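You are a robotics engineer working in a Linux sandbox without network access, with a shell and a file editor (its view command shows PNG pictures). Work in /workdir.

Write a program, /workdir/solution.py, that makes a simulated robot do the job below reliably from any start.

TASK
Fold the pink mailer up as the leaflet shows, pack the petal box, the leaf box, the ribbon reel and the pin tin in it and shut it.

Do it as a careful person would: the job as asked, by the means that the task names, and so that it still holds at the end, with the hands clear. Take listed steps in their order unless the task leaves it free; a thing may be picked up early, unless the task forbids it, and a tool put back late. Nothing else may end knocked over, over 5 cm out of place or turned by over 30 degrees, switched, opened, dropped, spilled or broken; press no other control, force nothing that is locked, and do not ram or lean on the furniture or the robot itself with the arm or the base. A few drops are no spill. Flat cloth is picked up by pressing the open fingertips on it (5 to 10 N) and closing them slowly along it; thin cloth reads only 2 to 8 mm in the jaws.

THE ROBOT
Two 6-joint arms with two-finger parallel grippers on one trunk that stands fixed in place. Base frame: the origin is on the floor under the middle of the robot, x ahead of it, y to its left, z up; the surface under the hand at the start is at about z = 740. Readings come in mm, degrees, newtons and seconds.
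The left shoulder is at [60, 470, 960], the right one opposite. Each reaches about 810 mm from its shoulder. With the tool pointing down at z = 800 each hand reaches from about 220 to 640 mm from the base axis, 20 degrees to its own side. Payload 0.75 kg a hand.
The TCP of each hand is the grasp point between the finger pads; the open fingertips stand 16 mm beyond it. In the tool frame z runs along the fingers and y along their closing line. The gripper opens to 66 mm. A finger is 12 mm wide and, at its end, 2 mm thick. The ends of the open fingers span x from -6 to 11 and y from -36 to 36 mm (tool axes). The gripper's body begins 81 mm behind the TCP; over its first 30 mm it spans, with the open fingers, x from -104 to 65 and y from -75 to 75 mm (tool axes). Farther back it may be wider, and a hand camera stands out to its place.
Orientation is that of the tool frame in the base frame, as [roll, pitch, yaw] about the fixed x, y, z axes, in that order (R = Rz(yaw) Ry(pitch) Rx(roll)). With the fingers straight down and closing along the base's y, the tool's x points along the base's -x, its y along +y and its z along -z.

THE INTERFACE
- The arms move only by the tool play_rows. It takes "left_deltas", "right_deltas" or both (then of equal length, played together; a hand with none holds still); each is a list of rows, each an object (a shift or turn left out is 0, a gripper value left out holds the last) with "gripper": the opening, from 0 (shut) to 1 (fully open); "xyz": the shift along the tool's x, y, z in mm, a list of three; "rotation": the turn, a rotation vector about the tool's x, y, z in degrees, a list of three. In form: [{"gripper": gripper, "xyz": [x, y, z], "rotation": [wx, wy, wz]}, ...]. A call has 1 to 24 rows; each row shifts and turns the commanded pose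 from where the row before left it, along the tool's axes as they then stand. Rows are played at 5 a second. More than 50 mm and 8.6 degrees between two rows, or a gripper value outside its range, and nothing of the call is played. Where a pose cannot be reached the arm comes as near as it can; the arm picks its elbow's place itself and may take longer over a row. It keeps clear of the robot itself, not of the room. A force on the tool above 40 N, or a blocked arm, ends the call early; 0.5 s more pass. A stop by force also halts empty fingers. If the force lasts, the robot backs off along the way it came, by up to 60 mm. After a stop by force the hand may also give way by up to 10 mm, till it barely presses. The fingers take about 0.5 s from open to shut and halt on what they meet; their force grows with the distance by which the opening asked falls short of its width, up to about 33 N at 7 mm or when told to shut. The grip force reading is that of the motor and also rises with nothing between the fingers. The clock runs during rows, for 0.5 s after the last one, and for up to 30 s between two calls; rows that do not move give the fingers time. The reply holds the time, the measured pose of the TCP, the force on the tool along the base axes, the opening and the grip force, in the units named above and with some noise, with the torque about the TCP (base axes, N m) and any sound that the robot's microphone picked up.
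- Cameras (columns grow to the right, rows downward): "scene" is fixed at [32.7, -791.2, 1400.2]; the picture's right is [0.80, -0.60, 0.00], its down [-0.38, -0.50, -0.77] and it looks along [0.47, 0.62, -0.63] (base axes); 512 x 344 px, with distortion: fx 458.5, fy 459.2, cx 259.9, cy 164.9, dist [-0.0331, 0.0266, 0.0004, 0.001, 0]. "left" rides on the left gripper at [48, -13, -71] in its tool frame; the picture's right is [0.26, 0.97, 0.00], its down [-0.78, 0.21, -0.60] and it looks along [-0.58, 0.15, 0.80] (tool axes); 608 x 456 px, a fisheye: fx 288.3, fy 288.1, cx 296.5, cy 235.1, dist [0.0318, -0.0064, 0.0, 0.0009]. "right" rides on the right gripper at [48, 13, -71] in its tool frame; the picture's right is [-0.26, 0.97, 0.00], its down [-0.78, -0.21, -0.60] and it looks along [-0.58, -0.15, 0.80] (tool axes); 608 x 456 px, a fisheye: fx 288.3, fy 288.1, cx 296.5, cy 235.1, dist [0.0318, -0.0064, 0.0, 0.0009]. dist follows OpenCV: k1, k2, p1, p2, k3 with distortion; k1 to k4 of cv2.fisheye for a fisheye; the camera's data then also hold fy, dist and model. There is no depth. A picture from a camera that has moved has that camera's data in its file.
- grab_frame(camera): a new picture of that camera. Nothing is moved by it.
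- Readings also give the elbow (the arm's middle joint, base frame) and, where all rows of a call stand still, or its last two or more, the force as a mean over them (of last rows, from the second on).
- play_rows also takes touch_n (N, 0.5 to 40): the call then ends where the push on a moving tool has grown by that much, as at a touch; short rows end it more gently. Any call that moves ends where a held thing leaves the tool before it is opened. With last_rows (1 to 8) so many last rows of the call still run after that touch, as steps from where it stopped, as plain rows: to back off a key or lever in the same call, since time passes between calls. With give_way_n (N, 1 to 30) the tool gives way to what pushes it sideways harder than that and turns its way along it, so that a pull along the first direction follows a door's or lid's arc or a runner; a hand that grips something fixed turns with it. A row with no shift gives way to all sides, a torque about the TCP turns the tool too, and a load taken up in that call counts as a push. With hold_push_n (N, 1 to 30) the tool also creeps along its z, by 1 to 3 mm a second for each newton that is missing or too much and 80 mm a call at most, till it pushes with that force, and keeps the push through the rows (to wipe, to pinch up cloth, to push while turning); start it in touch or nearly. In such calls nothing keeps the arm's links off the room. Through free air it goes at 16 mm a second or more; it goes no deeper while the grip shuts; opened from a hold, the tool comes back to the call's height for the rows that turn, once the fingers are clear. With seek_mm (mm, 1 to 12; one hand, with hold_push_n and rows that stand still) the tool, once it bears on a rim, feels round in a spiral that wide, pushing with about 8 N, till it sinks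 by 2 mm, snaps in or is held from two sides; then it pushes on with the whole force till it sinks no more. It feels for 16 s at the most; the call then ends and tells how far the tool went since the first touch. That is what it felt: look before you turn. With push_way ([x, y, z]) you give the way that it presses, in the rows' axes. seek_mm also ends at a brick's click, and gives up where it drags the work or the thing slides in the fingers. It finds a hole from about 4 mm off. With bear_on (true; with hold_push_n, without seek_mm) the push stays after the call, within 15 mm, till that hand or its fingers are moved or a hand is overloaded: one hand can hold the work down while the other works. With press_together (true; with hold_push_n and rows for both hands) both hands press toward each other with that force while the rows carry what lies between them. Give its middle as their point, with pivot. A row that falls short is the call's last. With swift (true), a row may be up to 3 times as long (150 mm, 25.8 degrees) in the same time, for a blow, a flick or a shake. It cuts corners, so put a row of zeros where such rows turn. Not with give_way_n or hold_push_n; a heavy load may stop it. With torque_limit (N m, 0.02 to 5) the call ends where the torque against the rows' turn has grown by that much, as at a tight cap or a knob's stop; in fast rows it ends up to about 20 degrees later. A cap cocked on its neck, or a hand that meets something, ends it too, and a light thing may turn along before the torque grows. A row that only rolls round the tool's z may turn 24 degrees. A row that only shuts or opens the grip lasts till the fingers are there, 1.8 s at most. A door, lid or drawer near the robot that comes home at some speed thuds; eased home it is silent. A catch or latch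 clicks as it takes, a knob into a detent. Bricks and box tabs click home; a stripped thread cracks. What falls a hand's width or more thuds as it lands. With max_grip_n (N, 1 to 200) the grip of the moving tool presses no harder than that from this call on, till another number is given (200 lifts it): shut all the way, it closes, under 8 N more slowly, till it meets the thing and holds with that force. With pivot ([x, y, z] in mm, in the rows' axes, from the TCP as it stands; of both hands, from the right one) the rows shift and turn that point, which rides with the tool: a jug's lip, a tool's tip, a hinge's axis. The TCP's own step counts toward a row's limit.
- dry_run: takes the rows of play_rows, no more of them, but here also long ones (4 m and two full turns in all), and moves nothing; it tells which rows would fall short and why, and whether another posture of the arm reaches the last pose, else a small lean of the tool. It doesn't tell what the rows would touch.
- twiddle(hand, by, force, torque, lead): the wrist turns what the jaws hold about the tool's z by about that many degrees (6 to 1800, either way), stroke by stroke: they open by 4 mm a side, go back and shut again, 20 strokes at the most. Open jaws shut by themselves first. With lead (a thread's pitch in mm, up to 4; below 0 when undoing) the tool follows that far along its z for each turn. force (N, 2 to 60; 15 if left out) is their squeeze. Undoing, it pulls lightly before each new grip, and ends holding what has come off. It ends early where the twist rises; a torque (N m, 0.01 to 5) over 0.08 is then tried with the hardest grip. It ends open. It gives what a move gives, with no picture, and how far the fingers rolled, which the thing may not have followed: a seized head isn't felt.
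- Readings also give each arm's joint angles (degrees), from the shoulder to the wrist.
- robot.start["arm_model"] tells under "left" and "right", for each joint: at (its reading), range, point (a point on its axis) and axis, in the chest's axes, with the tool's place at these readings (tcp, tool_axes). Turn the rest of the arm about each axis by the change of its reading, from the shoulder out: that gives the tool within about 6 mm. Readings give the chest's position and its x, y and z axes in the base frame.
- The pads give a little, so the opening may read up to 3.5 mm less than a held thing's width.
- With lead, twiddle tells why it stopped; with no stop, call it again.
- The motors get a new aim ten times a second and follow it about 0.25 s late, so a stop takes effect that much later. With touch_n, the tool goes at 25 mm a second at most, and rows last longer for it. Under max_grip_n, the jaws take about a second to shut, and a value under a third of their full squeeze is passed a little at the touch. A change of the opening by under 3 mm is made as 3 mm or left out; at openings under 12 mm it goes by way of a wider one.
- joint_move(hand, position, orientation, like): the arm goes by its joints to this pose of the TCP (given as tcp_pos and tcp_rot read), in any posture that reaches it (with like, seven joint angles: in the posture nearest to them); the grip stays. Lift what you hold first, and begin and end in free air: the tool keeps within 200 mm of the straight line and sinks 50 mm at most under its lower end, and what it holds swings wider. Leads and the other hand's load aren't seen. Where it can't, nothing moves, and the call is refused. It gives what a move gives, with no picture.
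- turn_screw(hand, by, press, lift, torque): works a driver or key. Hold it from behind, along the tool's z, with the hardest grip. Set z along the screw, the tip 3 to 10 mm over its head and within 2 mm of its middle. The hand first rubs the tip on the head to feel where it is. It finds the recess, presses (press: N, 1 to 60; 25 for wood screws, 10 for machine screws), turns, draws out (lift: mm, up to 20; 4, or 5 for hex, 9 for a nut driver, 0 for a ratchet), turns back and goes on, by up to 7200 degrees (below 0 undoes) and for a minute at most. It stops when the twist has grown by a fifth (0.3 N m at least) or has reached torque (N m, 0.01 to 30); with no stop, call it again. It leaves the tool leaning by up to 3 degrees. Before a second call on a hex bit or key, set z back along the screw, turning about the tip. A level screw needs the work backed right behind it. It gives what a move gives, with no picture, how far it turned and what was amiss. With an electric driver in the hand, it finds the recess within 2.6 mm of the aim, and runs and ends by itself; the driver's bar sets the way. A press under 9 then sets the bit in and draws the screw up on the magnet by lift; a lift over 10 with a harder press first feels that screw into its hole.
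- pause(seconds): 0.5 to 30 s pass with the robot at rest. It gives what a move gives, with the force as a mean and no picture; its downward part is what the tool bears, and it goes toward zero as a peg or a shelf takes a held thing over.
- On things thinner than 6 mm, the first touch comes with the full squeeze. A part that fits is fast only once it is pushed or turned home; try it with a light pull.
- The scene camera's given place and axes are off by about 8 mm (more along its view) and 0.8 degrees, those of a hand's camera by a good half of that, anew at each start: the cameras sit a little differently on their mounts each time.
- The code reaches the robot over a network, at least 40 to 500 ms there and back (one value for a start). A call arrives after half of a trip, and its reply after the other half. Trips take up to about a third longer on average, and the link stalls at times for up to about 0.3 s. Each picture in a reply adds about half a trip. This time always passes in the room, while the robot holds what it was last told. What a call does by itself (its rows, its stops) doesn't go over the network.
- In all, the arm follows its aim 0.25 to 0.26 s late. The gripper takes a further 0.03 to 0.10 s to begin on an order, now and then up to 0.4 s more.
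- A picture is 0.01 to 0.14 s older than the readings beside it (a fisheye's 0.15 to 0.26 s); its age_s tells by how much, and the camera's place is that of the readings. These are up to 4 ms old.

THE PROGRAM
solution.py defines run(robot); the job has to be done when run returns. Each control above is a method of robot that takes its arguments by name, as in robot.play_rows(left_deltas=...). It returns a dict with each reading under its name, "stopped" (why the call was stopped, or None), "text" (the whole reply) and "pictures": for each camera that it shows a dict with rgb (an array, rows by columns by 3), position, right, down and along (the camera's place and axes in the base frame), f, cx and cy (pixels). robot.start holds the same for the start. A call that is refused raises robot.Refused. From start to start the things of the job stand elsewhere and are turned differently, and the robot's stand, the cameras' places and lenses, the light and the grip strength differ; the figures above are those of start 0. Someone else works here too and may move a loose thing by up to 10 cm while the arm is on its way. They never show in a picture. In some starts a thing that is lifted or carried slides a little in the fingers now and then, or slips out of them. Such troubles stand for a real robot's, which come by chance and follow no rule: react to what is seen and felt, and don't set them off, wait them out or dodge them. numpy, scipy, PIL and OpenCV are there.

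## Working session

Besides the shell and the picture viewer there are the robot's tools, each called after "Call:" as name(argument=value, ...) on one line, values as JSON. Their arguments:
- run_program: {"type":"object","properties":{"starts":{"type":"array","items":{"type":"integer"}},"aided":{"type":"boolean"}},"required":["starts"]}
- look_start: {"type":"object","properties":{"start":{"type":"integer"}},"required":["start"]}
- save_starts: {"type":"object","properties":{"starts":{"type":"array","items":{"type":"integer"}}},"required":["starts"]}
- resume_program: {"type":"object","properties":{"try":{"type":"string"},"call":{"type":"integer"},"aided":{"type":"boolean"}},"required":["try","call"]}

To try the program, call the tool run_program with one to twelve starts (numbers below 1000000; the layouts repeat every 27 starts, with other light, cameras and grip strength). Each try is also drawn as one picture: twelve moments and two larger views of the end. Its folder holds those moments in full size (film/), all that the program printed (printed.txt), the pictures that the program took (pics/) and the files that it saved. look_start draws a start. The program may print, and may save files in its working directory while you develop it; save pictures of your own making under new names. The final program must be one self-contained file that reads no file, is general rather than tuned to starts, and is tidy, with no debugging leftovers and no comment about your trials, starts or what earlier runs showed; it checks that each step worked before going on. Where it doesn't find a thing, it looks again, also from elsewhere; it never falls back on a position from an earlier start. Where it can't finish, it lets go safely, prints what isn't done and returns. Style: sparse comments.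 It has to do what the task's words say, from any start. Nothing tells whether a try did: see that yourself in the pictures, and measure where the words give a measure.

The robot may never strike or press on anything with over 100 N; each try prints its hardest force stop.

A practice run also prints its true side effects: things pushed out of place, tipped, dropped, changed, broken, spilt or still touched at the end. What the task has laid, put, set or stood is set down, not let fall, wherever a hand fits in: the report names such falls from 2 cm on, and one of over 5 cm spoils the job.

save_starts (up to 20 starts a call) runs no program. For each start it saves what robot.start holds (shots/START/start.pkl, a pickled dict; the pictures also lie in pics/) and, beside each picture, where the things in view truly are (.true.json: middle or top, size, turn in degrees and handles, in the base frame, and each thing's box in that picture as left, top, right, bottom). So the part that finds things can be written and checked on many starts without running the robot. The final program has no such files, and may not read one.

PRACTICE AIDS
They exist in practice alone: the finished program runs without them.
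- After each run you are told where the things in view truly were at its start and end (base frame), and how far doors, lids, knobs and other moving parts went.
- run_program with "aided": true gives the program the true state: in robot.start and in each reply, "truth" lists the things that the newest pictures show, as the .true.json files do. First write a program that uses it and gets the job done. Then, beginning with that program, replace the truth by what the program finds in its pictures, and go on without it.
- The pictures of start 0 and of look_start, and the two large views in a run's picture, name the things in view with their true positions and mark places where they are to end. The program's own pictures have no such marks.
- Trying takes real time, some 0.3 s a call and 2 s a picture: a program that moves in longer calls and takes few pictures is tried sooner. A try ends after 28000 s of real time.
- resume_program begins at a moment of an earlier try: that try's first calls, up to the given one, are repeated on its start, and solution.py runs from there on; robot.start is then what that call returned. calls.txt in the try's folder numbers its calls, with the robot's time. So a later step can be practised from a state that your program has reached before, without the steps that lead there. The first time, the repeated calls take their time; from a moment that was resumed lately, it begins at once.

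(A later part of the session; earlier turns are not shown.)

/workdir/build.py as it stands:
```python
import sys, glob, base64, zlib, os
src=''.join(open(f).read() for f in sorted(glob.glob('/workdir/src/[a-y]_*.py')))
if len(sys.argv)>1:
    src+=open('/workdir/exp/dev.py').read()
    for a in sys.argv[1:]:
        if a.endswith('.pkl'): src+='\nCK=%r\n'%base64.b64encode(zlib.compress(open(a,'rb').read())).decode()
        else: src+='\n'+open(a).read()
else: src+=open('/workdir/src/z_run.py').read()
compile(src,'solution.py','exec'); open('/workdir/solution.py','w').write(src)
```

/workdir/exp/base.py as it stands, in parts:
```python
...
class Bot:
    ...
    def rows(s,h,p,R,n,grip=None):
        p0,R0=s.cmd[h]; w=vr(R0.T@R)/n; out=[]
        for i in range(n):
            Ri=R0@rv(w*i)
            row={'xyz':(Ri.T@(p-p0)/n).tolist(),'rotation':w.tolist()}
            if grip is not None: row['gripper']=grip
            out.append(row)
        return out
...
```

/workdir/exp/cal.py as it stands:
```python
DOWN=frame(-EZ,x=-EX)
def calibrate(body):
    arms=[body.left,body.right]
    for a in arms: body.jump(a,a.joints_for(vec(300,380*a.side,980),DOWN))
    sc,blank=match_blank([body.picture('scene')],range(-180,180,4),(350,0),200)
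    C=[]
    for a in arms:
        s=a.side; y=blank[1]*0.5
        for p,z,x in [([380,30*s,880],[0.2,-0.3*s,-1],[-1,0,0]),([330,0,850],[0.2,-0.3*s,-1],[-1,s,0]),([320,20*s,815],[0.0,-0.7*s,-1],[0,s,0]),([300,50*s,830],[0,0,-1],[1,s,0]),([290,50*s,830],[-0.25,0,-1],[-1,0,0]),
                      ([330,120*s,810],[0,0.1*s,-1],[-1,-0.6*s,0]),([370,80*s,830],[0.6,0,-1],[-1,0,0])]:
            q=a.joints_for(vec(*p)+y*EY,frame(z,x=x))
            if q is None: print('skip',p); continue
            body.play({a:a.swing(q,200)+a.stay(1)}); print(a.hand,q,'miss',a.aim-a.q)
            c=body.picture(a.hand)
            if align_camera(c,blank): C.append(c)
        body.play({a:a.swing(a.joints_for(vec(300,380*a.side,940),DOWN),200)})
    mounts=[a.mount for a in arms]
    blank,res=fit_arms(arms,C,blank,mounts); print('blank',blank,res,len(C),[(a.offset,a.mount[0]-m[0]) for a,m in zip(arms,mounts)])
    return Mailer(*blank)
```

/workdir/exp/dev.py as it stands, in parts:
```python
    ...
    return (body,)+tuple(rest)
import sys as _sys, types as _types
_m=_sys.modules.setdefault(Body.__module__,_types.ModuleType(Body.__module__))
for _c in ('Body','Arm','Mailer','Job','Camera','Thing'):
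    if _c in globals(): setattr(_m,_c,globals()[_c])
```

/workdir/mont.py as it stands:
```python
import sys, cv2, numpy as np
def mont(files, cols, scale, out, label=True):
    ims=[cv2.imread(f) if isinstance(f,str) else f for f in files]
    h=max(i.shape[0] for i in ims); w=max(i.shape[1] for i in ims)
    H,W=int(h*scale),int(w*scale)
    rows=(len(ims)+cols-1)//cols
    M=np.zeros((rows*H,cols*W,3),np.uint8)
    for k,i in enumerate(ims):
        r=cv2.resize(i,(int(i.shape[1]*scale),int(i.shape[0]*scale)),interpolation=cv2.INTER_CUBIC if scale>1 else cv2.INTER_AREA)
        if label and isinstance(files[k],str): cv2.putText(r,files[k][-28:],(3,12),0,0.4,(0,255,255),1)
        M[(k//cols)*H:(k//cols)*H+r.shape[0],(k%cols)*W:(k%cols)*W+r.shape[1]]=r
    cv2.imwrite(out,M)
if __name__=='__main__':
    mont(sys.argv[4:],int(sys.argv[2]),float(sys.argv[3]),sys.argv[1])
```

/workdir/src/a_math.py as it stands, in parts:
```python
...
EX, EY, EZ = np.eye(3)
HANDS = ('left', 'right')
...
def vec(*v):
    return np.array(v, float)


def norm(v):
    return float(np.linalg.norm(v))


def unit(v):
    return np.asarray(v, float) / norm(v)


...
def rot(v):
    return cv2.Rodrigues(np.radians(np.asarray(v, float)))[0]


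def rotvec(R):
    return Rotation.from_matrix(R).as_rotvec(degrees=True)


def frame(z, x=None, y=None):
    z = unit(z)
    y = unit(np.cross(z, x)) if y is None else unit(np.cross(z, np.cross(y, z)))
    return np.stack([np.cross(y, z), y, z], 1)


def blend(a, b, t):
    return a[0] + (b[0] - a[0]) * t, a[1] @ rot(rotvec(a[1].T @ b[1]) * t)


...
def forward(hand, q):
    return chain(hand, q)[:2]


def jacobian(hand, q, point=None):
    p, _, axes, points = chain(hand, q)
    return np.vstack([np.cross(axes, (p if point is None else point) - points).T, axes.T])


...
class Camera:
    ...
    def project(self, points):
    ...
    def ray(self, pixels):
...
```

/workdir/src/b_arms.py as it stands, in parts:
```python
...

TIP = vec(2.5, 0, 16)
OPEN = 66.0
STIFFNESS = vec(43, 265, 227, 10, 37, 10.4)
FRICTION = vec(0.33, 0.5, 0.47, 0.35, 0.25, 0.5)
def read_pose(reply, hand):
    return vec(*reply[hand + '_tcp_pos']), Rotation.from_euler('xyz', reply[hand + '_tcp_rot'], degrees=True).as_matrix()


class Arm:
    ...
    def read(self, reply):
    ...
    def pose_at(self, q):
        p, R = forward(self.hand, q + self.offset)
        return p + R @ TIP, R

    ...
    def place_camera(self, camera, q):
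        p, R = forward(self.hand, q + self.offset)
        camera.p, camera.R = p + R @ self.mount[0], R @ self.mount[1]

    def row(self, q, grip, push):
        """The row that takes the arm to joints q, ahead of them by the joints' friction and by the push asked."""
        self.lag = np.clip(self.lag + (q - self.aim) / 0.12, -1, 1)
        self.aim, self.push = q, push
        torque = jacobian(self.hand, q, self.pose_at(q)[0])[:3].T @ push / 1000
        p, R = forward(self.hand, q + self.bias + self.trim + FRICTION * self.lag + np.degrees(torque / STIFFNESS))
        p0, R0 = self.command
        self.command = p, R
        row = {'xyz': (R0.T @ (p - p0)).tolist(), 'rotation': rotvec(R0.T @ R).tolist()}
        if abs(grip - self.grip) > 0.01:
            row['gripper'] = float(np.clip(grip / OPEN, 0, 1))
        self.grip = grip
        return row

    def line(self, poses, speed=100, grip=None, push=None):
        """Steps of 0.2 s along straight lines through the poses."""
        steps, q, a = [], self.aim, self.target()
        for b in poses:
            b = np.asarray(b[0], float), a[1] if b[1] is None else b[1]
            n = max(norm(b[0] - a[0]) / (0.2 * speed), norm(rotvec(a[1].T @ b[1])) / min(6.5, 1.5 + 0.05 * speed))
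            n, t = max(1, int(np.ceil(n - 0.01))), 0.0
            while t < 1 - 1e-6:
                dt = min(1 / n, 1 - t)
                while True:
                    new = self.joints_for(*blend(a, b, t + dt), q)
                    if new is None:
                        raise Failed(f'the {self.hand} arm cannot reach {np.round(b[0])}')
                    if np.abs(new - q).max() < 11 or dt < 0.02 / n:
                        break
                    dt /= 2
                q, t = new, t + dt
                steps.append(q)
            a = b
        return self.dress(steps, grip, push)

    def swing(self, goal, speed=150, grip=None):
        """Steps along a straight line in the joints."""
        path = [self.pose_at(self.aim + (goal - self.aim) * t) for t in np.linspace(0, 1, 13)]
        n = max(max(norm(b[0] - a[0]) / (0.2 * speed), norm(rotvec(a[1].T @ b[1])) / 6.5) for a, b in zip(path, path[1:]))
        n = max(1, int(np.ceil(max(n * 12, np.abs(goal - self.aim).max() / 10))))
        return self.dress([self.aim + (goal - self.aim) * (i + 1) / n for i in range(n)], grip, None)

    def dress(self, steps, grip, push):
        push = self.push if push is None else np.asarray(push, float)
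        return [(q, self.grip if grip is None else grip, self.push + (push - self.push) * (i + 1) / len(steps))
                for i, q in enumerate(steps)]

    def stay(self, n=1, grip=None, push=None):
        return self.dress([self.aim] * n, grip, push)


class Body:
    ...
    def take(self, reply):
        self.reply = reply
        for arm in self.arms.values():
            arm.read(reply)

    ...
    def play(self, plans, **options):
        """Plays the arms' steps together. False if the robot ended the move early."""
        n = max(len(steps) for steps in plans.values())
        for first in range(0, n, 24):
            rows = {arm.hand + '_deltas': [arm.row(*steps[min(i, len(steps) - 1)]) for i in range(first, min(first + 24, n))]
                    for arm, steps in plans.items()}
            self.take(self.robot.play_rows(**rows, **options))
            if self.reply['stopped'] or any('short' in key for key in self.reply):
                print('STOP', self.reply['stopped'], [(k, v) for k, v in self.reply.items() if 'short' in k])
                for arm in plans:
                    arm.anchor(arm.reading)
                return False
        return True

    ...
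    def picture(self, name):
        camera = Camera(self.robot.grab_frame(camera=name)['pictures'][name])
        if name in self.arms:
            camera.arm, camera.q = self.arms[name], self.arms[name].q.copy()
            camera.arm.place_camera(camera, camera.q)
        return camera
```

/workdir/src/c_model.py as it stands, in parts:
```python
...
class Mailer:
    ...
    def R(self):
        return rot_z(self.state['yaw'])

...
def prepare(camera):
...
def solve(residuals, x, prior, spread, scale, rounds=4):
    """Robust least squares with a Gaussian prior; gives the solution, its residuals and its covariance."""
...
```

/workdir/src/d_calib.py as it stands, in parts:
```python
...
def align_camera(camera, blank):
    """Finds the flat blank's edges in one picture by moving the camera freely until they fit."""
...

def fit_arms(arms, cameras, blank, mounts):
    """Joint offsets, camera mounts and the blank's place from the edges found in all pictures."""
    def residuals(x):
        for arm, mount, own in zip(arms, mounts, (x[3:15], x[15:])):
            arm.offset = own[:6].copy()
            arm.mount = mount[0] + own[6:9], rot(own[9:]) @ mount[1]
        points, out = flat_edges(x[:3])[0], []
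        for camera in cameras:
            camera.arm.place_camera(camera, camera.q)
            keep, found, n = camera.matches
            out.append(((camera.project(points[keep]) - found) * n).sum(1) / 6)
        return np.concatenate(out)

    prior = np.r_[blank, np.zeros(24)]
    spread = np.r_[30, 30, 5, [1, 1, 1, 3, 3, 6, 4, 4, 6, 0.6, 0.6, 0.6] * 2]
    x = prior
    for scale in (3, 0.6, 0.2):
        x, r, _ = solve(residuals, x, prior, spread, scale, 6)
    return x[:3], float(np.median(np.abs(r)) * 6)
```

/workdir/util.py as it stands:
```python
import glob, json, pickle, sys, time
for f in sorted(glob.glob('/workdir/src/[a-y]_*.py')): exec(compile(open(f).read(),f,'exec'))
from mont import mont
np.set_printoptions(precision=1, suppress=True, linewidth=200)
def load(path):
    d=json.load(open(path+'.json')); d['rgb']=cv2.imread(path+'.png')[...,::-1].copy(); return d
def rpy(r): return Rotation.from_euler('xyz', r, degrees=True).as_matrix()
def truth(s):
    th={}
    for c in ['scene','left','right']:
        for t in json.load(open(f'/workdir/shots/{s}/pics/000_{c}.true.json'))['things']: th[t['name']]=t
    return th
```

Call:
run_program(starts=[17], aided=true)

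```text
start 17: the program crashed; ended at 4 s after 4 calls; force stops 0; side effects: none; picture: runs/005_start17/film.png
truly, at the start (base frame, mm): pink mailer middle [313.0, 48.0, 741.0], turned -88.0 degrees; petal box middle [377.0, 341.0, 749.0], turned -130.0 degrees; pink mailer inside top [317.0, 48.0, 743.0], turned -88.0 degrees; leaf box middle [284.0, -254.0, 748.0], turned -111.0 degrees; ribbon reel middle [543.0, 245.0, 749.0], turned -92.0 degrees; pin tin middle [466.0, -199.0, 748.0], turned -123.0 degrees; pink mailer left inner wall middle [307.0, 222.0, 741.0], turned to 0.0 degrees (shut 90.0, open 0.0); pink mailer left wall top middle [308.0, 193.0, 741.0], turned to 0.0 degrees (shut 90.0, open 0.0); pink mailer left outer wall middle [309.0, 163.0, 741.0], turned to -0.0 degrees (shut 90.0, open 0.0); pink mailer left back ear middle [389.0, 160.0, 741.0], turned to 0.0 degrees (shut 90.0, open 0.0); pink mailer right wall top middle [318.0, -96.0, 741.0], turned to 0.0 degrees (shut 90.0, open 0.0); pink mailer right inner wall middle [319.0, -126.0, 741.0], turned to 0.0 degrees (shut 90.0, open 0.0); pink mailer right front ear middle [237.0, -63.0, 741.0], turned to -0.0 degrees (shut 90.0, open 0.0); pink mailer right outer wall middle [317.0, -67.0, 741.0], turned to -0.0 degrees (shut 90.0, open 0.0); pink mailer left front ear middle [230.0, 154.0, 741.0], turned to -0.0 degrees (shut 90.0, open 0.0); pink mailer left lid wing middle [471.0, 150.0, 741.0], turned to 0.0 degrees (shut 90.0, open 0.0)
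truly, at the end (base frame, mm): pink mailer middle [313.0, 48.0, 741.0], turned -88.0 degrees; petal box middle [377.0, 341.0, 749.0], turned -130.0 degrees; pink mailer inside top [317.0, 48.0, 743.0], turned -88.0 degrees; leaf box middle [284.0, -254.0, 748.0], turned -111.0 degrees; ribbon reel middle [543.0, 245.0, 749.0], turned -92.0 degrees; pin tin middle [466.0, -199.0, 748.0], turned -123.0 degrees; pink mailer left inner wall middle [307.0, 222.0, 741.0], turned to 0.0 degrees (shut 90.0, open 0.0); pink mailer left wall top middle [308.0, 193.0, 741.0], turned to 0.0 degrees (shut 90.0, open 0.0); pink mailer left outer wall middle [309.0, 163.0, 741.0], turned to -0.0 degrees (shut 90.0, open 0.0); pink mailer left front ear middle [230.0, 154.0, 741.0], turned to -0.0 degrees (shut 90.0, open 0.0); pink mailer left back ear middle [389.0, 160.0, 741.0], turned to 0.0 degrees (shut 90.0, open 0.0); pink mailer right inner wall middle [319.0, -126.0, 741.0], turned to 0.0 degrees (shut 90.0, open 0.0); pink mailer right wall top middle [318.0, -96.0, 741.0], turned to 0.0 degrees (shut 90.0, open 0.0); pink mailer left lid wing middle [471.0, 150.0, 741.0], turned to 0.0 degrees (shut 90.0, open 0.0); pink mailer right outer wall middle [317.0, -67.0, 741.0], turned to -0.0 degrees (shut 90.0, open 0.0); pink mailer right front ear middle [237.0, -63.0, 741.0], turned to -0.0 degrees (shut 90.0, open 0.0)
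truly, parts that move: pink mailer left inner wall turns from 90 (shut) to 0 (open) degrees: 0 at the start, 0 to 0 on the way, 0 at the end; pink mailer left wall top turns from 90 (shut) to 0 (open) degrees: 0 at the start, 0 to 0 on the way, 0 at the end; pink mailer left outer wall turns from 90 (shut) to 0 (open) degrees: -0 at the start, -0 to -0 on the way, -0 at the end; pink mailer left back ear turns from 90 (shut) to 0 (open) degrees: 0 at the start, 0 to 0 on the way, 0 at the end; pink mailer right wall top turns from 90 (shut) to 0 (open) degrees: 0 at the start, 0 to 0 on the way, 0 at the end; pink mailer right inner wall turns from 90 (shut) to 0 (open) degrees: 0 at the start, 0 to 0 on the way, 0 at the end; pink mailer right front ear turns from 90 (shut) to 0 (open) degrees: -0 at the start, -0 to -0 on the way, -0 at the end; pink mailer right outer wall turns from 90 (shut) to 0 (open) degrees: -0 at the start, -0 to -0 on the way, -0 at the end
Traceback (most recent call last):
  File "solution.py", line 648, in run
    body=Body(Counted(robot)); m=calibrate(body); L,R=body.left,body.right
                                 ~~~~~~~~~^^^^^^
  File "solution.py", line 639, in calibrate
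    body.play({a:a.swing(q,200)+a.stay(1)}); print(a.hand,q,'miss',a.aim-a.q)
    ~~~~~~~~~^^^^^^^^^^^^^^^^^^^^^^^^^^^^^^
  File "solution.py", line 320, in play
    self.take(self.robot.play_rows(**rows, **options))
              ~~~~~~~~~~~~~~~~~~~~^^^^^^^^^^^^^^^^^^^
  File "solution.py", line 594, in call
    r=getattr(s._r,name)(**kw); s.n+=1; s.note(r)
Refused: row 11 steps farther than a row can; nothing moved
```

```bash
cd /workdir; python3 - <<'EOF'
s=open('src/b_arms.py').read()
a=s.index("    def row(self, q, grip, push):"); b=s.index("    def line(self")
s=s[:a]+'''    def command_for(self, q, push):
        """The pose to ask for to get to joints q: ahead of them by the joints' friction and by the push wanted."""
        self.lag = np.clip(self.lag + (q - self.aim) / 0.12, -1, 1)
        self.aim, self.push = q, push
        torque = jacobian(self.hand, q, self.pose_at(q)[0])[:3].T @ push / 1000
        return forward(self.hand, q + self.bias + self.trim + FRICTION * self.lag + np.degrees(torque / STIFFNESS))

    def row(self, pose, grip):
        (p0, R0), (p, R) = self.command, pose
        row = {'xyz': (R0.T @ (p - p0)).tolist(), 'rotation': rotvec(R0.T @ R).tolist()}
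        if abs(grip - self.grip) > 0.01:
            row['gripper'] = float(np.clip(grip / OPEN, 0, 1))
        self.command, self.grip = pose, grip
        return row

'''+s[b:]
a=s.index("        n = max(len(steps) for steps in plans.values())"); b=s.index("            if self.reply['stopped']")
s=s[:a]+'''        rows = {arm: [] for arm in plans}
        for i in range(max(len(steps) for steps in plans.values())):
            steps = {arm: steps[min(i, len(steps) - 1)] for arm, steps in plans.items()}
            legs = {arm: (arm.command, arm.command_for(q, push)) for arm, (q, _, push) in steps.items()}
            parts = 1 + int(max(max(norm(b[0] - a[0]) / 49, norm(rotvec(a[1].T @ b[1])) / 8.4) for a, b in legs.values()))
            for arm, (a, b) in legs.items():
                rows[arm] += [arm.row(blend(a, b, (k + 1) / parts), steps[arm][1]) for k in range(parts)]
        for first in range(0, max(map(len, rows.values())), 24):
            self.take(self.robot.play_rows(**{arm.hand + '_deltas': r[first:first + 24] for arm, r in rows.items()}, **options))
'''+s[b:]
open('src/b_arms.py','w').write(s)
EOF
python3 build.py exp/cal.py exp/e3.py
```

```text
(no output)
```

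Call:
run_program(starts=[17], aided=true)

```text
start 17: the program crashed; ended at 93 s after 38 calls; force stops 0; side effects: none; picture: runs/006_start17/film.png
truly, at the start (base frame, mm): pink mailer middle [313.0, 48.0, 741.0], turned -88.0 degrees; petal box middle [377.0, 341.0, 749.0], turned -130.0 degrees; pink mailer inside top [317.0, 48.0, 743.0], turned -88.0 degrees; leaf box middle [284.0, -254.0, 748.0], turned -111.0 degrees; ribbon reel middle [543.0, 245.0, 749.0], turned -92.0 degrees; pin tin middle [466.0, -199.0, 748.0], turned -123.0 degrees; pink mailer left inner wall middle [307.0, 222.0, 741.0], turned to 0.0 degrees (shut 90.0, open 0.0); pink mailer left wall top middle [308.0, 193.0, 741.0], turned to 0.0 degrees (shut 90.0, open 0.0); pink mailer left outer wall middle [309.0, 163.0, 741.0], turned to -0.0 degrees (shut 90.0, open 0.0); pink mailer left back ear middle [389.0, 160.0, 741.0], turned to 0.0 degrees (shut 90.0, open 0.0); pink mailer right wall top middle [318.0, -96.0, 741.0], turned to 0.0 degrees (shut 90.0, open 0.0); pink mailer right inner wall middle [319.0, -126.0, 741.0], turned to 0.0 degrees (shut 90.0, open 0.0); pink mailer right front ear middle [237.0, -63.0, 741.0], turned to -0.0 degrees (shut 90.0, open 0.0); pink mailer right outer wall middle [317.0, -67.0, 741.0], turned to -0.0 degrees (shut 90.0, open 0.0); pink mailer left front ear middle [230.0, 154.0, 741.0], turned to -0.0 degrees (shut 90.0, open 0.0); pink mailer left lid wing middle [471.0, 150.0, 741.0], turned to 0.0 degrees (shut 90.0, open 0.0)
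truly, at the end (base frame, mm): pink mailer middle [313.0, 48.0, 741.0], turned -88.0 degrees; petal box middle [377.0, 341.0, 749.0], turned -130.0 degrees; pink mailer inside top [317.0, 48.0, 743.0], turned -88.0 degrees; leaf box middle [284.0, -254.0, 748.0], turned -111.0 degrees; ribbon reel middle [543.0, 245.0, 749.0], turned -92.0 degrees; pin tin middle [466.0, -199.0, 748.0], turned -123.0 degrees; pink mailer left inner wall middle [307.0, 222.0, 741.0], turned to 0.0 degrees (shut 90.0, open 0.0); pink mailer left wall top middle [308.0, 193.0, 741.0], turned to 0.0 degrees (shut 90.0, open 0.0); pink mailer left outer wall middle [309.0, 163.0, 741.0], turned to -0.0 degrees (shut 90.0, open 0.0); pink mailer left front ear middle [230.0, 154.0, 741.0], turned to -0.0 degrees (shut 90.0, open 0.0); pink mailer left back ear middle [389.0, 160.0, 741.0], turned to 0.0 degrees (shut 90.0, open 0.0); pink mailer right inner wall middle [319.0, -126.0, 741.0], turned to 0.0 degrees (shut 90.0, open 0.0); pink mailer left lid wing middle [471.0, 150.0, 741.0], turned to 0.0 degrees (shut 90.0, open 0.0); pink mailer right wall top middle [318.0, -96.0, 741.0], turned to 0.0 degrees (shut 90.0, open 0.0); pink mailer right outer wall middle [317.0, -67.0, 741.0], turned to -0.0 degrees (shut 90.0, open 0.0); pink mailer right front ear middle [237.0, -63.0, 741.0], turned to -0.0 degrees (shut 90.0, open 0.0)
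truly, parts that move: pink mailer left inner wall turns from 90 (shut) to 0 (open) degrees: 0 at the start, 0 to 0 on the way, 0 at the end; pink mailer left wall top turns from 90 (shut) to 0 (open) degrees: 0 at the start, 0 to 0 on the way, 0 at the end; pink mailer left outer wall turns from 90 (shut) to 0 (open) degrees: -0 at the start, -0 to -0 on the way, -0 at the end; pink mailer left back ear turns from 90 (shut) to 0 (open) degrees: 0 at the start, 0 to 0 on the way, 0 at the end; pink mailer right wall top turns from 90 (shut) to 0 (open) degrees: 0 at the start, 0 to 0 on the way, 0 at the end; pink mailer right inner wall turns from 90 (shut) to 0 (open) degrees: 0 at the start, 0 to 0 on the way, 0 at the end; pink mailer right front ear turns from 90 (shut) to 0 (open) degrees: -0 at the start, -0 to -0 on the way, -0 at the end; pink mailer right outer wall turns from 90 (shut) to 0 (open) degrees: -0 at the start, -0 to -0 on the way, -0 at the end
left [50.5 23.  92.5  2.8 44.7 50.4] miss [-0.6 -0.5 -0.4  0.2  0.2 -0.4]
left [58.2 25.  95.6 -1.  39.6 14.6] miss [-0.3 -0.6 -0.9 -0.4  0.2 -1. ]
left [ 48.2  24.8 110.7  54.9  27.8 -87.7] miss [ 0.  -1.  -1.   0.1  0.  -0.1]
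left [ 58.2  27.9  92.4  -0.   59.7 -76.8] miss [-0.3 -0.3 -0.9  0.5 -0.4 -0.3]
left [53.3 32.7 85.4 11.9 70.7 48.5] miss [ 0.2 -1.  -0.4  0.3  0.2  0.3]
left [50.7 26.6 99.5 -4.2 58.4 83.9] miss [-0.1 -0.8 -0.5 -0.1 -0.5  0.1]
left [ 60.3  24.  106.1 -42.3  41.6  90.6] miss [ 0.3 -0.4 -1.1 -0.  -0.3  0.4]
right [55.9 34.1 73.8  0.2 52.3 57.4] miss [ 0.5 -0.4 -1.1 -0.2  0.5  0.5]
right [62.7 36.4 75.5 -2.9 48.4 20. ] miss [-0.5 -1.1 -0.1 -0.3  0.2 -1.2]
right [ 54.6  33.   95.3  43.3  29.  -69.7] miss [-0.1 -0.5 -0.9  0.2 -0.2 -0.4]
right [ 62.6  39.6  71.3  -0.   69.  -72.4] miss [ 0.2 -0.4 -0.7  0.4  0.1  0.1]
right [58.1 44.7 63.2 12.1 79.8 55.1] miss [-1.1 -0.3 -0.4  0.4 -0.2 -1. ]
right [56.3 36.3 81.8 -3.5 66.6 88.6] miss [-0.5 -0.6 -1.2 -0.1  0.9 -0.5]
right [ 64.8  34.2  87.7 -37.2  50.3  87.2] miss [-0.  -0.4 -1.  -0.  -0.1  0. ]
blank [316.9  49.6 -88.4] 0.20187902949709674 14 [(array([-0.4, -0.3,  0.3,  1.7, -1.5,  9.3]), array([-0.6,  6.3, -3. ])), (array([-0.7,  0.6,  0.4,  3.1,  0. ,  2.8]), array([-1.7, -3. ,  2.8]))]
Traceback (most recent call last):
  File "solution.py", line 655, in run
    save('cal',body,m)
    ~~~~^^^^^^^^^^^^^^
  File "solution.py", line 617, in save
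    pickle.dump((r.n,r.truth,body,rest),open(f'ck_{name}.pkl','wb')); body.robot=r; body.reply=reply; print('checkpoint',name,'call',r.n)
    ~~~~~~~~~~~^^^^^^^^^^^^^^^^^^^^^^^^^^^^^^^^^^^^^^^^^^^^^^^^^^^^^
_pickle.PicklingError: Can't pickle <class '<run_path>.Body'>: import of module '<run_path>' failed
```

```bash
cd /workdir; python3 - <<'EOF'
from util import *
np.set_printoptions(precision=2)
for s in (15,17):
    log,pics,am,tr=pickle.load(open(f'runs/004_start{s}/log.pkl','rb'))
    for hh in HANDS:
        A=[]
        for h,(cmd,r),pic in pics:
            if h!=hh: continue
            c=Camera(pic); p,R=read_pose(r,h); A.append(np.r_[R.T@(c.p-p),rotvec(R.T@c.R),pic['age_s']])
        print(s,hh,np.mean(A,0),np.std(A,0))
EOF
cat runs/006_start17/calls.txt | head -20 | tr '\n' ';'
```

```text
15 left [ 47.78 -12.43 -70.85 -31.2  -24.02  72.35   0.23] [0.44 0.21 0.17 0.05 0.05 0.04 0.01]
15 right [ 48.02  12.88 -71.61 -25.65 -33.36 100.7    0.17] [0.28 0.16 0.14 0.04 0.07 0.04 0.01]
17 left [ 48.45 -12.96 -70.9  -31.1  -23.92  72.47   0.19] [0.38 0.27 0.15 0.06 0.04 0.05 0.01]
17 right [ 47.95  12.69 -71.52 -25.7  -33.35 100.86   0.22] [0.2  0.21 0.17 0.05 0.05 0.04 0.01]
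1 1.5 s joint_move;2 3.3 s joint_move;3 3.6 s grab_frame;4 8.0 s play_rows;5 8.2 s grab_frame;6 12.9 s play_rows;7 13.2 s grab_frame;8 18.9 s play_rows;9 21.4 s play_rows;10 21.6 s grab_frame;11 27.4 s play_rows;12 30.9 s play_rows;13 31.2 s grab_frame;14 35.5 s play_rows;15 35.7 s grab_frame;16 39.7 s play_rows;17 39.9 s grab_frame;18 44.5 s play_rows;19 44.7 s grab_frame;20 46.0 s play_rows;
```

```bash
cd /workdir; cat > fit3.py <<'EOF'
from util import *
np.set_printoptions(precision=2)
groups=[]
def tool_cam(pic,r,h):
    c=Camera(pic); p,R=read_pose(r,h); c.p,c.R=R.T@(c.p-p),R.T@c.R; c.w=r[h+'_grip_width']; c.L=np.log(c.rgb.astype(np.float32).sum(-1)+30); c.rgb=None; return c
for s in range(27):
    st=pickle.load(open(f'shots/{s}/start.pkl','rb'))
    for h in HANDS:
        g=[tool_cam(st['pictures'][h],st,h)]
        if s in (15,17):
            log,pics,am,tr=pickle.load(open(f'runs/004_start{s}/log.pkl','rb'))
            g+=[tool_cam(pic,r,hh) for hh,(cmd,r),pic in pics[20:] if hh==h and r[h+'_grip_width']>20]
        for c in g: c.p,c.R=g[0].p,g[0].R
        groups.append((s,h,g))
# triangulate hand-picked points first
g=[x for x in groups if x[:2]==(15,'right')][0][2]; c=g[0]; p0=c.p+[-2.7,-.9,3.8]
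def tri(obs):
    A=np.zeros((3,3)); b=np.zeros(3)
    for uv,w,sd in obs:
        d=c.ray(vec(*uv)); o=p0-[0,sd*w/2,0]; d=d*[1,sd,1]; o=o*[1,sd,1]; M=np.eye(3)-np.outer(d,d); A+=M; b+=M@o
    return np.linalg.solve(A,b)
print('tip +x',tri([((195,202),66,-1),((391,154),66,1),((239,190),33,-1),((341,165),33,1)]))
print('tip -x',tri([((206,224),66,-1),((393,181),66,1),((249,214),33,-1),((344,190),33,1)]))
print('apex',tri([((182,251),66,-1),((418,199),66,1),((231,240),33,-1),((360,213),33,1)]))
print('window corner',tri([((155,449),66,-1),((510,413),66,1),((437,437),33,1)]))
print('hole',tri([((50,429),66,-1),((563,412),66,1),((494,429),33,1)]))
print('knee',tri([((78,303),66,-1),((523,217),66,1),((135,298),33,-1),((425,242),33,1)]))
pickle.dump(groups,open('fgroups.pkl','wb'))
EOF
python3 fit3.py
```

```text
tip +x [ 9.51 -0.49 12.41]
tip -x [ 1.14 -1.12 11.05]
apex [ 3.61  1.04 -5.81]
window corner [-16.72   7.   -56.72]
hole [ 12.92   4.5  -63.65]
knee [ 19.58   6.09 -39.64]
```

```bash
cd /workdir; cat > fit4.py <<'EOF'
from util import *
np.set_printoptions(precision=2)
groups=pickle.load(open('fgroups.pkl','rb'))
def lines(g,w):
    xa,xb,zt,y0,t,ax,ay,bx,by,za=g; out=[]
    for sd in (1,-1):
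        A0,A1,B0,B1,C1=vec(xa,y0,za),vec(ax,ay,-45),vec(xb,y0+t,zt),vec(bx,by,-25),vec(xb,y0,zt)
        for a,b,n,u0,u1 in ((A0,A1,14,.03,1),(B0,B1,14,.05,1),(A0,C1,5,.2,.8)):
            u=np.linspace(u0,u1,n)[:,None]; P=(a+(b-a)*u+[0,w/2,0])*[1,sd,1]; out.append(np.c_[P,np.tile(unit(b-a)*[1,sd,1],(n,1)),np.tile((vec(4,3+w/2,-5))*[1,sd,1],(n,1))])
    o=np.concatenate(out); return o[:,:3],o[:,3:6],o[:,6:]
def meas(c,P,T,I,reach):
    uv=c.project(P); t=c.project(P+T)-uv; n=np.stack([t[:,1],-t[:,0]],1)/np.linalg.norm(t,axis=1)[:,None]; n*=-np.sign(((c.project(I+T*((P-I)*T).sum(1)[:,None])-uv)*n).sum(1))[:,None]
    s=np.arange(-reach-3,reach+3.01,.5); G=(uv[:,None]+n[:,None]*s[None,:,None]).transpose(2,0,1)[::-1]; v=np.exp(map_coordinates(c.L,G,order=1,mode='nearest'))
    d=gaussian_filter1d(v,1.5,axis=1,order=1); sc=d/np.roll(v,5,1)*np.exp(-.5*(s/reach)**2); k=sc[:,6:-6].argmax(1)+6; i=np.arange(len(P))
    k=k+np.stack([d[i,k+j] for j in range(-2,3)],1).argmax(1)-2
    a,b,e=d[i,k-1],d[i,k],d[i,k+1]; return uv+n*(s[k]+.5*np.clip((a-e)/(2*(a-2*b+e)-1e-9),-1,1))[:,None],n,(b>6)&(v[i,np.maximum(k-5,0)]<200)
g=vec(0.5,10,14,-.5,1.5,-18,3,15,15,14); X=np.zeros((len(groups),6)); base=[(gr[0].p.copy(),gr[0].R.copy()) for _,_,gr in groups]
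sp=vec(4,4,4,.5,.5,.5)
def place(c,b,x): c.p=b[0]+x[:3]; c.R=rot(x[3:])@b[1]
def resid(gr,b,x,g,M):
    out=[]
    for c,(f,n,ok) in zip(gr,M):
        place(c,b,x); out.append(((c.project(lines(g,c.w)[0])-f)*n).sum(1)[ok])
    return np.concatenate(out)
for it,reach in enumerate((45,35,25,20,12,8,6,4,3,3,3)):
    n=len(g); H=np.zeros((n+X.size,)*2); G=np.zeros(n+X.size); R=[]
    for k,((s,h,gr),b) in enumerate(zip(groups,base)):
        M=[]
        for c in gr: place(c,b,X[k]); M.append(meas(c,*lines(g,c.w),reach))
        z=np.r_[g,X[k]]; f=lambda z:resid(gr,b,z[n:],z[:n],M); r=f(z); J=np.stack([(f(z+.01*e)-r)/.01 for e in np.eye(len(z))],1)
        w=1/((reach/5)**2+r**2)/4; ix=np.r_[np.arange(n),n+6*k+np.arange(6)]; H[np.ix_(ix,ix)]+=J.T@(J*w[:,None]); G[ix]+=J.T@(w*r); R.append(np.median(np.abs(r)))
    H[n:,n:]+=np.diag(np.tile(sp**-2,len(X))); G[n:]+=(X/sp**2).ravel(); H[:n,:n]+=np.eye(n)*.05
    d=-np.linalg.solve(H,G); g+=d[:n]; X+=d[n:].reshape(-1,6); print(reach,g,np.median(R).round(2),np.max(R).round(2))
print('mount mean',X.mean(0),'std',X.std(0))
for (s,h,_),x,r in zip(groups,X,R):
    if s in (15,17): print(s,h,x,r)
EOF
python3 fit4.py
```

```text
45 [ -0.48   8.82  14.01  -0.18   1.34 -21.16   4.88  16.11  17.71  14.6 ] 7.25 22.8
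35 [ -0.94   8.76  14.1   -0.32   1.47 -22.02   5.3   16.66  17.94  14.43] 1.74 13.98
25 [ -1.18   8.58  14.3   -0.32   1.84 -22.22   5.41  16.58  18.28  14.47] 0.66 6.51
20 [ -1.29   8.47  14.43  -0.29   2.   -22.35   5.46  16.5   18.5   14.52] 0.44 4.39
12 [ -1.56   8.24  14.86  -0.14   2.11 -22.75   5.65  16.36  18.94  14.94] 0.36 3.0
8 [ -1.68   8.12  15.07  -0.06   2.19 -22.99   5.76  16.27  19.19  15.14] 0.21 1.52
6 [ -1.74   8.06  15.16  -0.03   2.24 -23.13   5.82  16.23  19.3   15.22] 0.13 0.49
4 [ -1.78   8.01  15.22  -0.01   2.28 -23.24   5.88  16.2   19.39  15.27] 0.11 0.23
3 [ -1.79   8.    15.23  -0.01   2.3  -23.31   5.91  16.19  19.43  15.27] 0.09 0.16
3 [ -1.79   8.    15.24  -0.     2.3  -23.32   5.92  16.18  19.43  15.27] 0.08 0.13
3 [ -1.79   8.    15.24  -0.     2.3  -23.32   5.91  16.18  19.44  15.28] 0.08 0.12
mount mean [ 0.    0.27 -0.   -0.07 -0.   -0.03] std [3.76 2.69 4.82 0.28 0.22 0.24]
15 left [ 3.48 -1.97 -4.8  -0.21  0.25 -0.12] 0.08414395153521653
15 right [-3.21 -0.65  3.53 -0.38  0.17 -0.1 ] 0.0889539346098984
17 left [ 0.77  4.83 -3.57 -0.25 -0.24 -0.45] 0.10445468500256899
17 right [ 0.09 -1.6   8.74 -0.08  0.37 -0.28] 0.09352747723460982
```

```bash
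cd /workdir; python3 - <<'EOF'
s=open('src/b_arms.py').read()
s=s.replace("TIP = vec(2.5, 0, 16)","TIP = vec(3.4, 0, 16)")
s=s.replace("""        n = max(1, int(np.ceil(max(n * 12, np.abs(goal - self.aim).max() / 10))))
        return self.dress([self.aim + (goal - self.aim) * (i + 1) / n for i in range(n)], grip, None)""","""        n = max(1, int(np.ceil(max(n * 12, np.abs(goal - self.aim).max() / 10))))
        share = np.r_[np.arange(1, n), n - 0.4, n - 0.12, n] / n
        return self.dress([self.aim + (goal - self.aim) * t for t in share], grip, None)""")
open('src/b_arms.py','w').write(s)
s=open('src/d_calib.py').read()
s=s.replace('''def fit_arms(''','''def finger_edges(width):
    """Points, tangents and inward points along the open fingers' outlines, in the tool's frame."""
    lines = (((-1.5, 0, 16.1), (-23.0, 5.9, -44.1), np.linspace(0.03, 1, 14)),
             ((8.3, 2.3, 16.1), (16.5, 19.4, -24.1), np.linspace(0.05, 1, 14)),
             ((-1.5, 0, 16.1), (8.3, 0, 16.1), np.linspace(0.2, 0.8, 5)))
    rows = []
    for mirror in (vec(1, 1, 1), vec(1, -1, 1)):
        for a, b, shares in lines:
            a, b, inside = ((vec(*v) + EY * width / 2) * mirror for v in (a, b, (4, 3, -4)))
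            t = unit(b - a)
            rows += [(p, t, inside + t * ((p - inside) @ t)) for p in a + (b - a) * shares[:, None]]
    return np.array(rows).transpose(1, 0, 2)


def fit_mount(arm, cameras):
    """Where the hand's camera really sits, from how it sees the hand's own fingers."""
    (p, R), x = arm.mount, np.zeros(6)
    points, tangents, inside = finger_edges(arm.width)
    camera, i = cameras[0], np.arange(len(points))
    for other in cameras:
        prepare(other)
    light = np.mean([other.light for other in cameras], 0)

    def seen(x, points):
        camera.p, camera.R = p + x[:3], rot(x[3:]) @ R
        return camera.project(points)

    for reach in (50, 40, 25, 15, 8, 4, 3):
        uv = seen(x, points)
        t = seen(x, points + tangents) - uv
        n = np.stack([t[:, 1], -t[:, 0]], 1) / np.linalg.norm(t, axis=1)[:, None]
        n *= np.sign(((uv - seen(x, inside)) * n).sum(1))[:, None]
        s = np.arange(-reach - 3, reach + 3.01, 0.5)
        v = map_coordinates(light, (uv[:, None] + n[:, None] * s[None, :, None]).transpose(2, 0, 1)[::-1], order=1, mode='nearest')
        rise = gaussian_filter1d(v, 1.5, axis=1, order=1)
        k = (rise / (np.roll(v, 5, 1) + 30) * np.exp(-0.5 * (s / reach) ** 2))[:, 6:-6].argmax(1) + 6
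        k += np.stack([rise[i, k + j] for j in range(-2, 3)], 1).argmax(1) - 2
        before, peak, after = rise[i, k - 1], rise[i, k], rise[i, k + 1]
        found = uv + n * (s[k] + 0.5 * np.clip((before - after) / (2 * (before - 2 * peak + after) - 1e-9), -1, 1))[:, None]
        x, r, _ = solve(lambda x: ((seen(x, points) - found) * n).sum(1)[peak > 5] / 2, x, np.zeros(6),
                        vec(4, 4, 5, 0.3, 0.3, 0.3), reach / 10)
    arm.mount = p + x[:3], rot(x[3:]) @ R
    return float(np.median(np.abs(r)) * 2)


def fit_arms(''')
s=s.replace("[1, 1, 1, 3, 3, 6, 4, 4, 6, 0.6, 0.6, 0.6]","[1, 1, 1, 3, 3, 6, 0.3, 0.3, 0.3, 0.25, 0.25, 0.25]")
open('src/d_calib.py','w').write(s)
s=open('exp/dev.py').read()
a=s.index("import sys as _sys")
s=s[:a]+'''import sys as _sys, types as _types
_m=_sys.modules.setdefault('devmod',_types.ModuleType('devmod'))
for _c in ('Body','Arm','Mailer','Job','Camera','Thing'):
    if _c in globals(): globals()[_c].__module__='devmod'; setattr(_m,_c,globals()[_c])
'''
open('exp/dev.py','w').write(s)
s=open('exp/cal.py').read()
s=s.replace("""body.play({a:a.swing(q,200)+a.stay(1)}); print(a.hand,q,'miss',a.aim-a.q)
            c=body.picture(a.hand)
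            if align_camera(c,blank): C.append(c)
""","""st=a.swing(q,200); body.play({a:st+st[-1:]*2}); print(a.hand,q,'miss',np.round((a.aim-a.q)*100),'lag',a.lag)
            own.append(body.picture(a.hand))
        print('mount res',fit_mount(a,own))
        for c in own:
            a.place_camera(c,c.q)
            if align_camera(c,blank): C.append(c)
""").replace("s=a.side; y=blank[1]*0.5","s=a.side; y=blank[1]*0.5; own=[]")
s=s.replace("; print('blank'","; np.set_printoptions(precision=2); print('blank'").replace("    return Mailer","    np.set_printoptions(precision=1); pickle.dump((C,blank,mounts),open('calpics.pkl','wb')) if False else 0\n    return Mailer")
open('exp/cal.py','w').write(s)
EOF
python3 build.py exp/cal.py exp/e3.py
```

```text
(no output)
```

Call:
run_program(starts=[17], aided=true)

```text
start 17: the program ran to its end; ended at 234 s after 129 calls; force stops 0; side effects: none; picture: runs/007_start17/film.png
truly, at the start (base frame, mm): pink mailer middle [313.0, 48.0, 741.0], turned -88.0 degrees; petal box middle [377.0, 341.0, 749.0], turned -130.0 degrees; pink mailer inside top [317.0, 48.0, 743.0], turned -88.0 degrees; leaf box middle [284.0, -254.0, 748.0], turned -111.0 degrees; ribbon reel middle [543.0, 245.0, 749.0], turned -92.0 degrees; pin tin middle [466.0, -199.0, 748.0], turned -123.0 degrees; pink mailer left inner wall middle [307.0, 222.0, 741.0], turned to 0.0 degrees (shut 90.0, open 0.0); pink mailer left wall top middle [308.0, 193.0, 741.0], turned to 0.0 degrees (shut 90.0, open 0.0); pink mailer left outer wall middle [309.0, 163.0, 741.0], turned to -0.0 degrees (shut 90.0, open 0.0); pink mailer left back ear middle [389.0, 160.0, 741.0], turned to 0.0 degrees (shut 90.0, open 0.0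); pink mailer right wall top middle [318.0, -96.0, 741.0], turned to 0.0 degrees (shut 90.0, open 0.0); pink mailer right inner wall middle [319.0, -126.0, 741.0], turned to 0.0 degrees (shut 90.0, open 0.0); pink mailer right front ear middle [237.0, -63.0, 741.0], turned to -0.0 degrees (shut 90.0, open 0.0); pink mailer right outer wall middle [317.0, -67.0, 741.0], turned to -0.0 degrees (shut 90.0, open 0.0); pink mailer left front ear middle [230.0, 154.0, 741.0], turned to -0.0 degrees (shut 90.0, open 0.0); pink mailer left lid wing middle [471.0, 150.0, 741.0], turned to 0.0 degrees (shut 90.0, open 0.0)
truly, at the end (base frame, mm): pink mailer middle [313.0, 48.0, 742.0], turned -88.0 degrees; petal box middle [377.0, 341.0, 749.0], turned -130.0 degrees; pink mailer inside top [317.0, 49.0, 743.0], turned -88.0 degrees; leaf box middle [284.0, -254.0, 748.0], turned -111.0 degrees; ribbon reel middle [543.0, 245.0, 749.0], turned -92.0 degrees; pin tin middle [466.0, -199.0, 748.0], turned -123.0 degrees; pink mailer back wall middle [394.0, 51.0, 742.0], turned to -0.0 degrees (shut 90.0, open 0.0); pink mailer front wall middle [232.0, 46.0, 742.0], turned to 0.0 degrees (shut 90.0, open 0.0); pink mailer right outer wall middle [317.0, -66.0, 742.0], turned to 0.0 degrees (shut 90.0, open 0.0); pink mailer left outer wall middle [309.0, 163.0, 742.0], turned to 0.0 degrees (shut 90.0, open 0.0); pink mailer right back ear middle [397.0, -57.0, 742.0], turned to 0.0 degrees (shut 90.0, open 0.0); pink mailer right front ear middle [237.0, -63.0, 742.0], turned to 0.0 degrees (shut 90.0, open 0.0); pink mailer right wall top middle [318.0, -96.0, 742.0], turned to -0.0 degrees (shut 90.0, open 0.0); pink mailer left back ear middle [389.0, 160.0, 742.0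], turned to 0.0 degrees (shut 90.0, open 0.0); pink mailer left front ear middle [230.0, 154.0, 742.0], turned to 0.0 degrees (shut 90.0, open 0.0); pink mailer left wall top middle [308.0, 193.0, 742.0], turned to -0.0 degrees (shut 90.0, open 0.0)
truly, parts that move: pink mailer left inner wall turns from 90 (shut) to 0 (open) degrees: 0 at the start, 0 to 0 on the way, 0 at the end; pink mailer left wall top turns from 90 (shut) to 0 (open) degrees: 0 at the start, 0 to 0 on the way, -0 at the end; pink mailer left outer wall turns from 90 (shut) to 0 (open) degrees: -0 at the start, -0 to -0 on the way, 0 at the end; pink mailer left back ear turns from 90 (shut) to 0 (open) degrees: 0 at the start, 0 to 0 on the way, 0 at the end; pink mailer right wall top turns from 90 (shut) to 0 (open) degrees: 0 at the start, 0 to 0 on the way, -0 at the end; pink mailer right inner wall turns from 90 (shut) to 0 (open) degrees: 0 at the start, 0 to 0 on the way, 0 at the end; pink mailer right front ear turns from 90 (shut) to 0 (open) degrees: -0 at the start, -0 to -0 on the way, 0 at the end; pink mailer right outer wall turns from 90 (shut) to 0 (open) degrees: -0 at the start, -0 to -0 on the way, 0 at the end
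 p [-0.2  1.3 14.5] e [ 2.7 -1.8 -5.5] F [-6.1  3.7 -1.2] w 0.0 | M[313.0, 48.0, 742.0] -88.0 t0 
[110] moved r p [ 1.4  1.2 12.3] e [ 4.3 -1.8 -4.7] F [ 1.  -1.2  1.6] w 0.0 | M[313.0, 48.0, 742.0] -88.0 t0 
[114]   settled 4 r p [ 1.5 -1.2 10.8] e [ 4.4 -4.3 -6.2] F [-4.5  1.2 -0.8] w 0.0 | M[313.0, 48.0, 742.0] -88.0 t0 
[115] z8 r p [ 3.7 -2.2  3.4] e [ 3.7 -2.2 -4.6] F [1.2 0.4 4.6] w 0.0 | M[313.0, 48.0, 741.0] -88.0 t0 
[116] z5 r p [ 3.7 -2.1  3.2] e [ 3.7 -2.1 -1.8] F [ 4.2 -1.6  8.8] w 0.0 | M[313.0, 48.0, 741.0] -88.0 t0 
[117] z3 r p [ 3.5 -2.   3. ] e [ 3.5 -2.   0. ] F [ 9.1 -4.3 13.6] w 0.0 | M[313.0, 48.0, 741.0] -88.0 t0 
[118] z1 r p [ 1.5 -1.3  3.3] e [ 1.5 -1.3  2.3] F [ 9.2 -5.3 13.2] w 0.0 | M[314.0, 50.0, 741.0] -88.0 t0 
[119] push[0, 0, -2] r p [313.5  46.9 743.2] e [-1.  -1.2  2.2] F [-4.6 -9.2 15.6] w 0.0 | M[314.0, 51.0, 741.0] -88.0 t0 
      dq [ 0.   0.4 -0.3 -0.2 -0.3  0.4] cmd-meas [-0.9 -1.3 -6.4]
[120] push[0, 0, -5] r p [313.5  46.9 743.2] e [-1.  -1.2  2.2] F [-2.1 -5.1 17.2] w 0.0 | M[314.0, 51.0, 741.0] -88.0 t0 
      dq [ 0.   0.4 -0.3 -0.2 -0.3  0.4] cmd-meas [ -2.2  -4.9 -11.6]
[121] push[0, 0, -10] r p [313.5  46.8 743.3] e [-1.  -1.3  2.3] F [-1.3 -1.1 19.6] w 0.0 | M[314.0, 51.0, 741.0] -88.0 t0 
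      dq [ 0.   0.5 -0.4 -0.1 -0.3  0.5] cmd-meas [ -4.3 -10.9 -20.3]
[122] push[0, 0, -15] r p [313.5  46.8 743.3] e [-1.  -1.3  2.3] F [-3.3 -4.5 26.1] w 0.0 | M[314.0, 51.0, 741.0] -88.0 t0 
      dq [ 0.   0.4 -0.3 -0.1 -0.3  0.7] cmd-meas [ -6.4 -17.  -28.7]
[124] push[3, 0, -15] r p [313.5  46.8 743.3] e [-1.  -1.3  2.3] F [-6.6  1.2 25.4] w 0.0 | M[314.0, 51.0, 741.0] -88.0 t0 
      dq [-0.4  0.4 -0.1  1.5 -0.5  0.3] cmd-meas [ 17.4 -26.9 -27.8]
[125] push[-3, 0, -15] r p [313.5  46.8 743.2] e [-1.  -1.2  2.2] F [ 7.  -1.6 23.4] w 0.0 | M[314.0, 51.0, 741.0] -88.0 t0 
      dq [ 0.2  0.3 -0.1 -0.6 -0.6  0.5] cmd-meas [-30.6  -8.3 -29.5]
[126] push[0, 3, -15] r p [313.6  46.9 743.2] e [-0.9 -1.2  2.2] F [ -3.  -10.1  25.6] w 0.0 | M[314.0, 51.0, 741.0] -88.0 t0 
      dq [ 0.2  0.3 -0.  -0.6 -0.7  0.5] cmd-meas [-15.9  -7.  -25.2]
[127] push[0, -3, -15] r p [313.5  46.6 743.3] e [-1.  -1.5  2.3] F [-2.6  2.3 24. ] w 0.0 | M[314.0, 51.0, 741.0] -88.0 t0 
      dq [-0.1  0.3  0.   0.6 -0.8  0.4] cmd-meas [  2.5 -27.2 -32. ]
[128] push[0, 0, -5] r p [313.6  46.9 743.2] e [-0.9 -1.2  2.2] F [ 0.9 -0.5 15.2] w 0.0 | M[314.0, 51.0, 741.0] -88.0 t0 
      dq [-0.1  0.4 -0.2  0.3 -0.4  0.4] cmd-meas [ -2.3  -5.  -11.7]
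```

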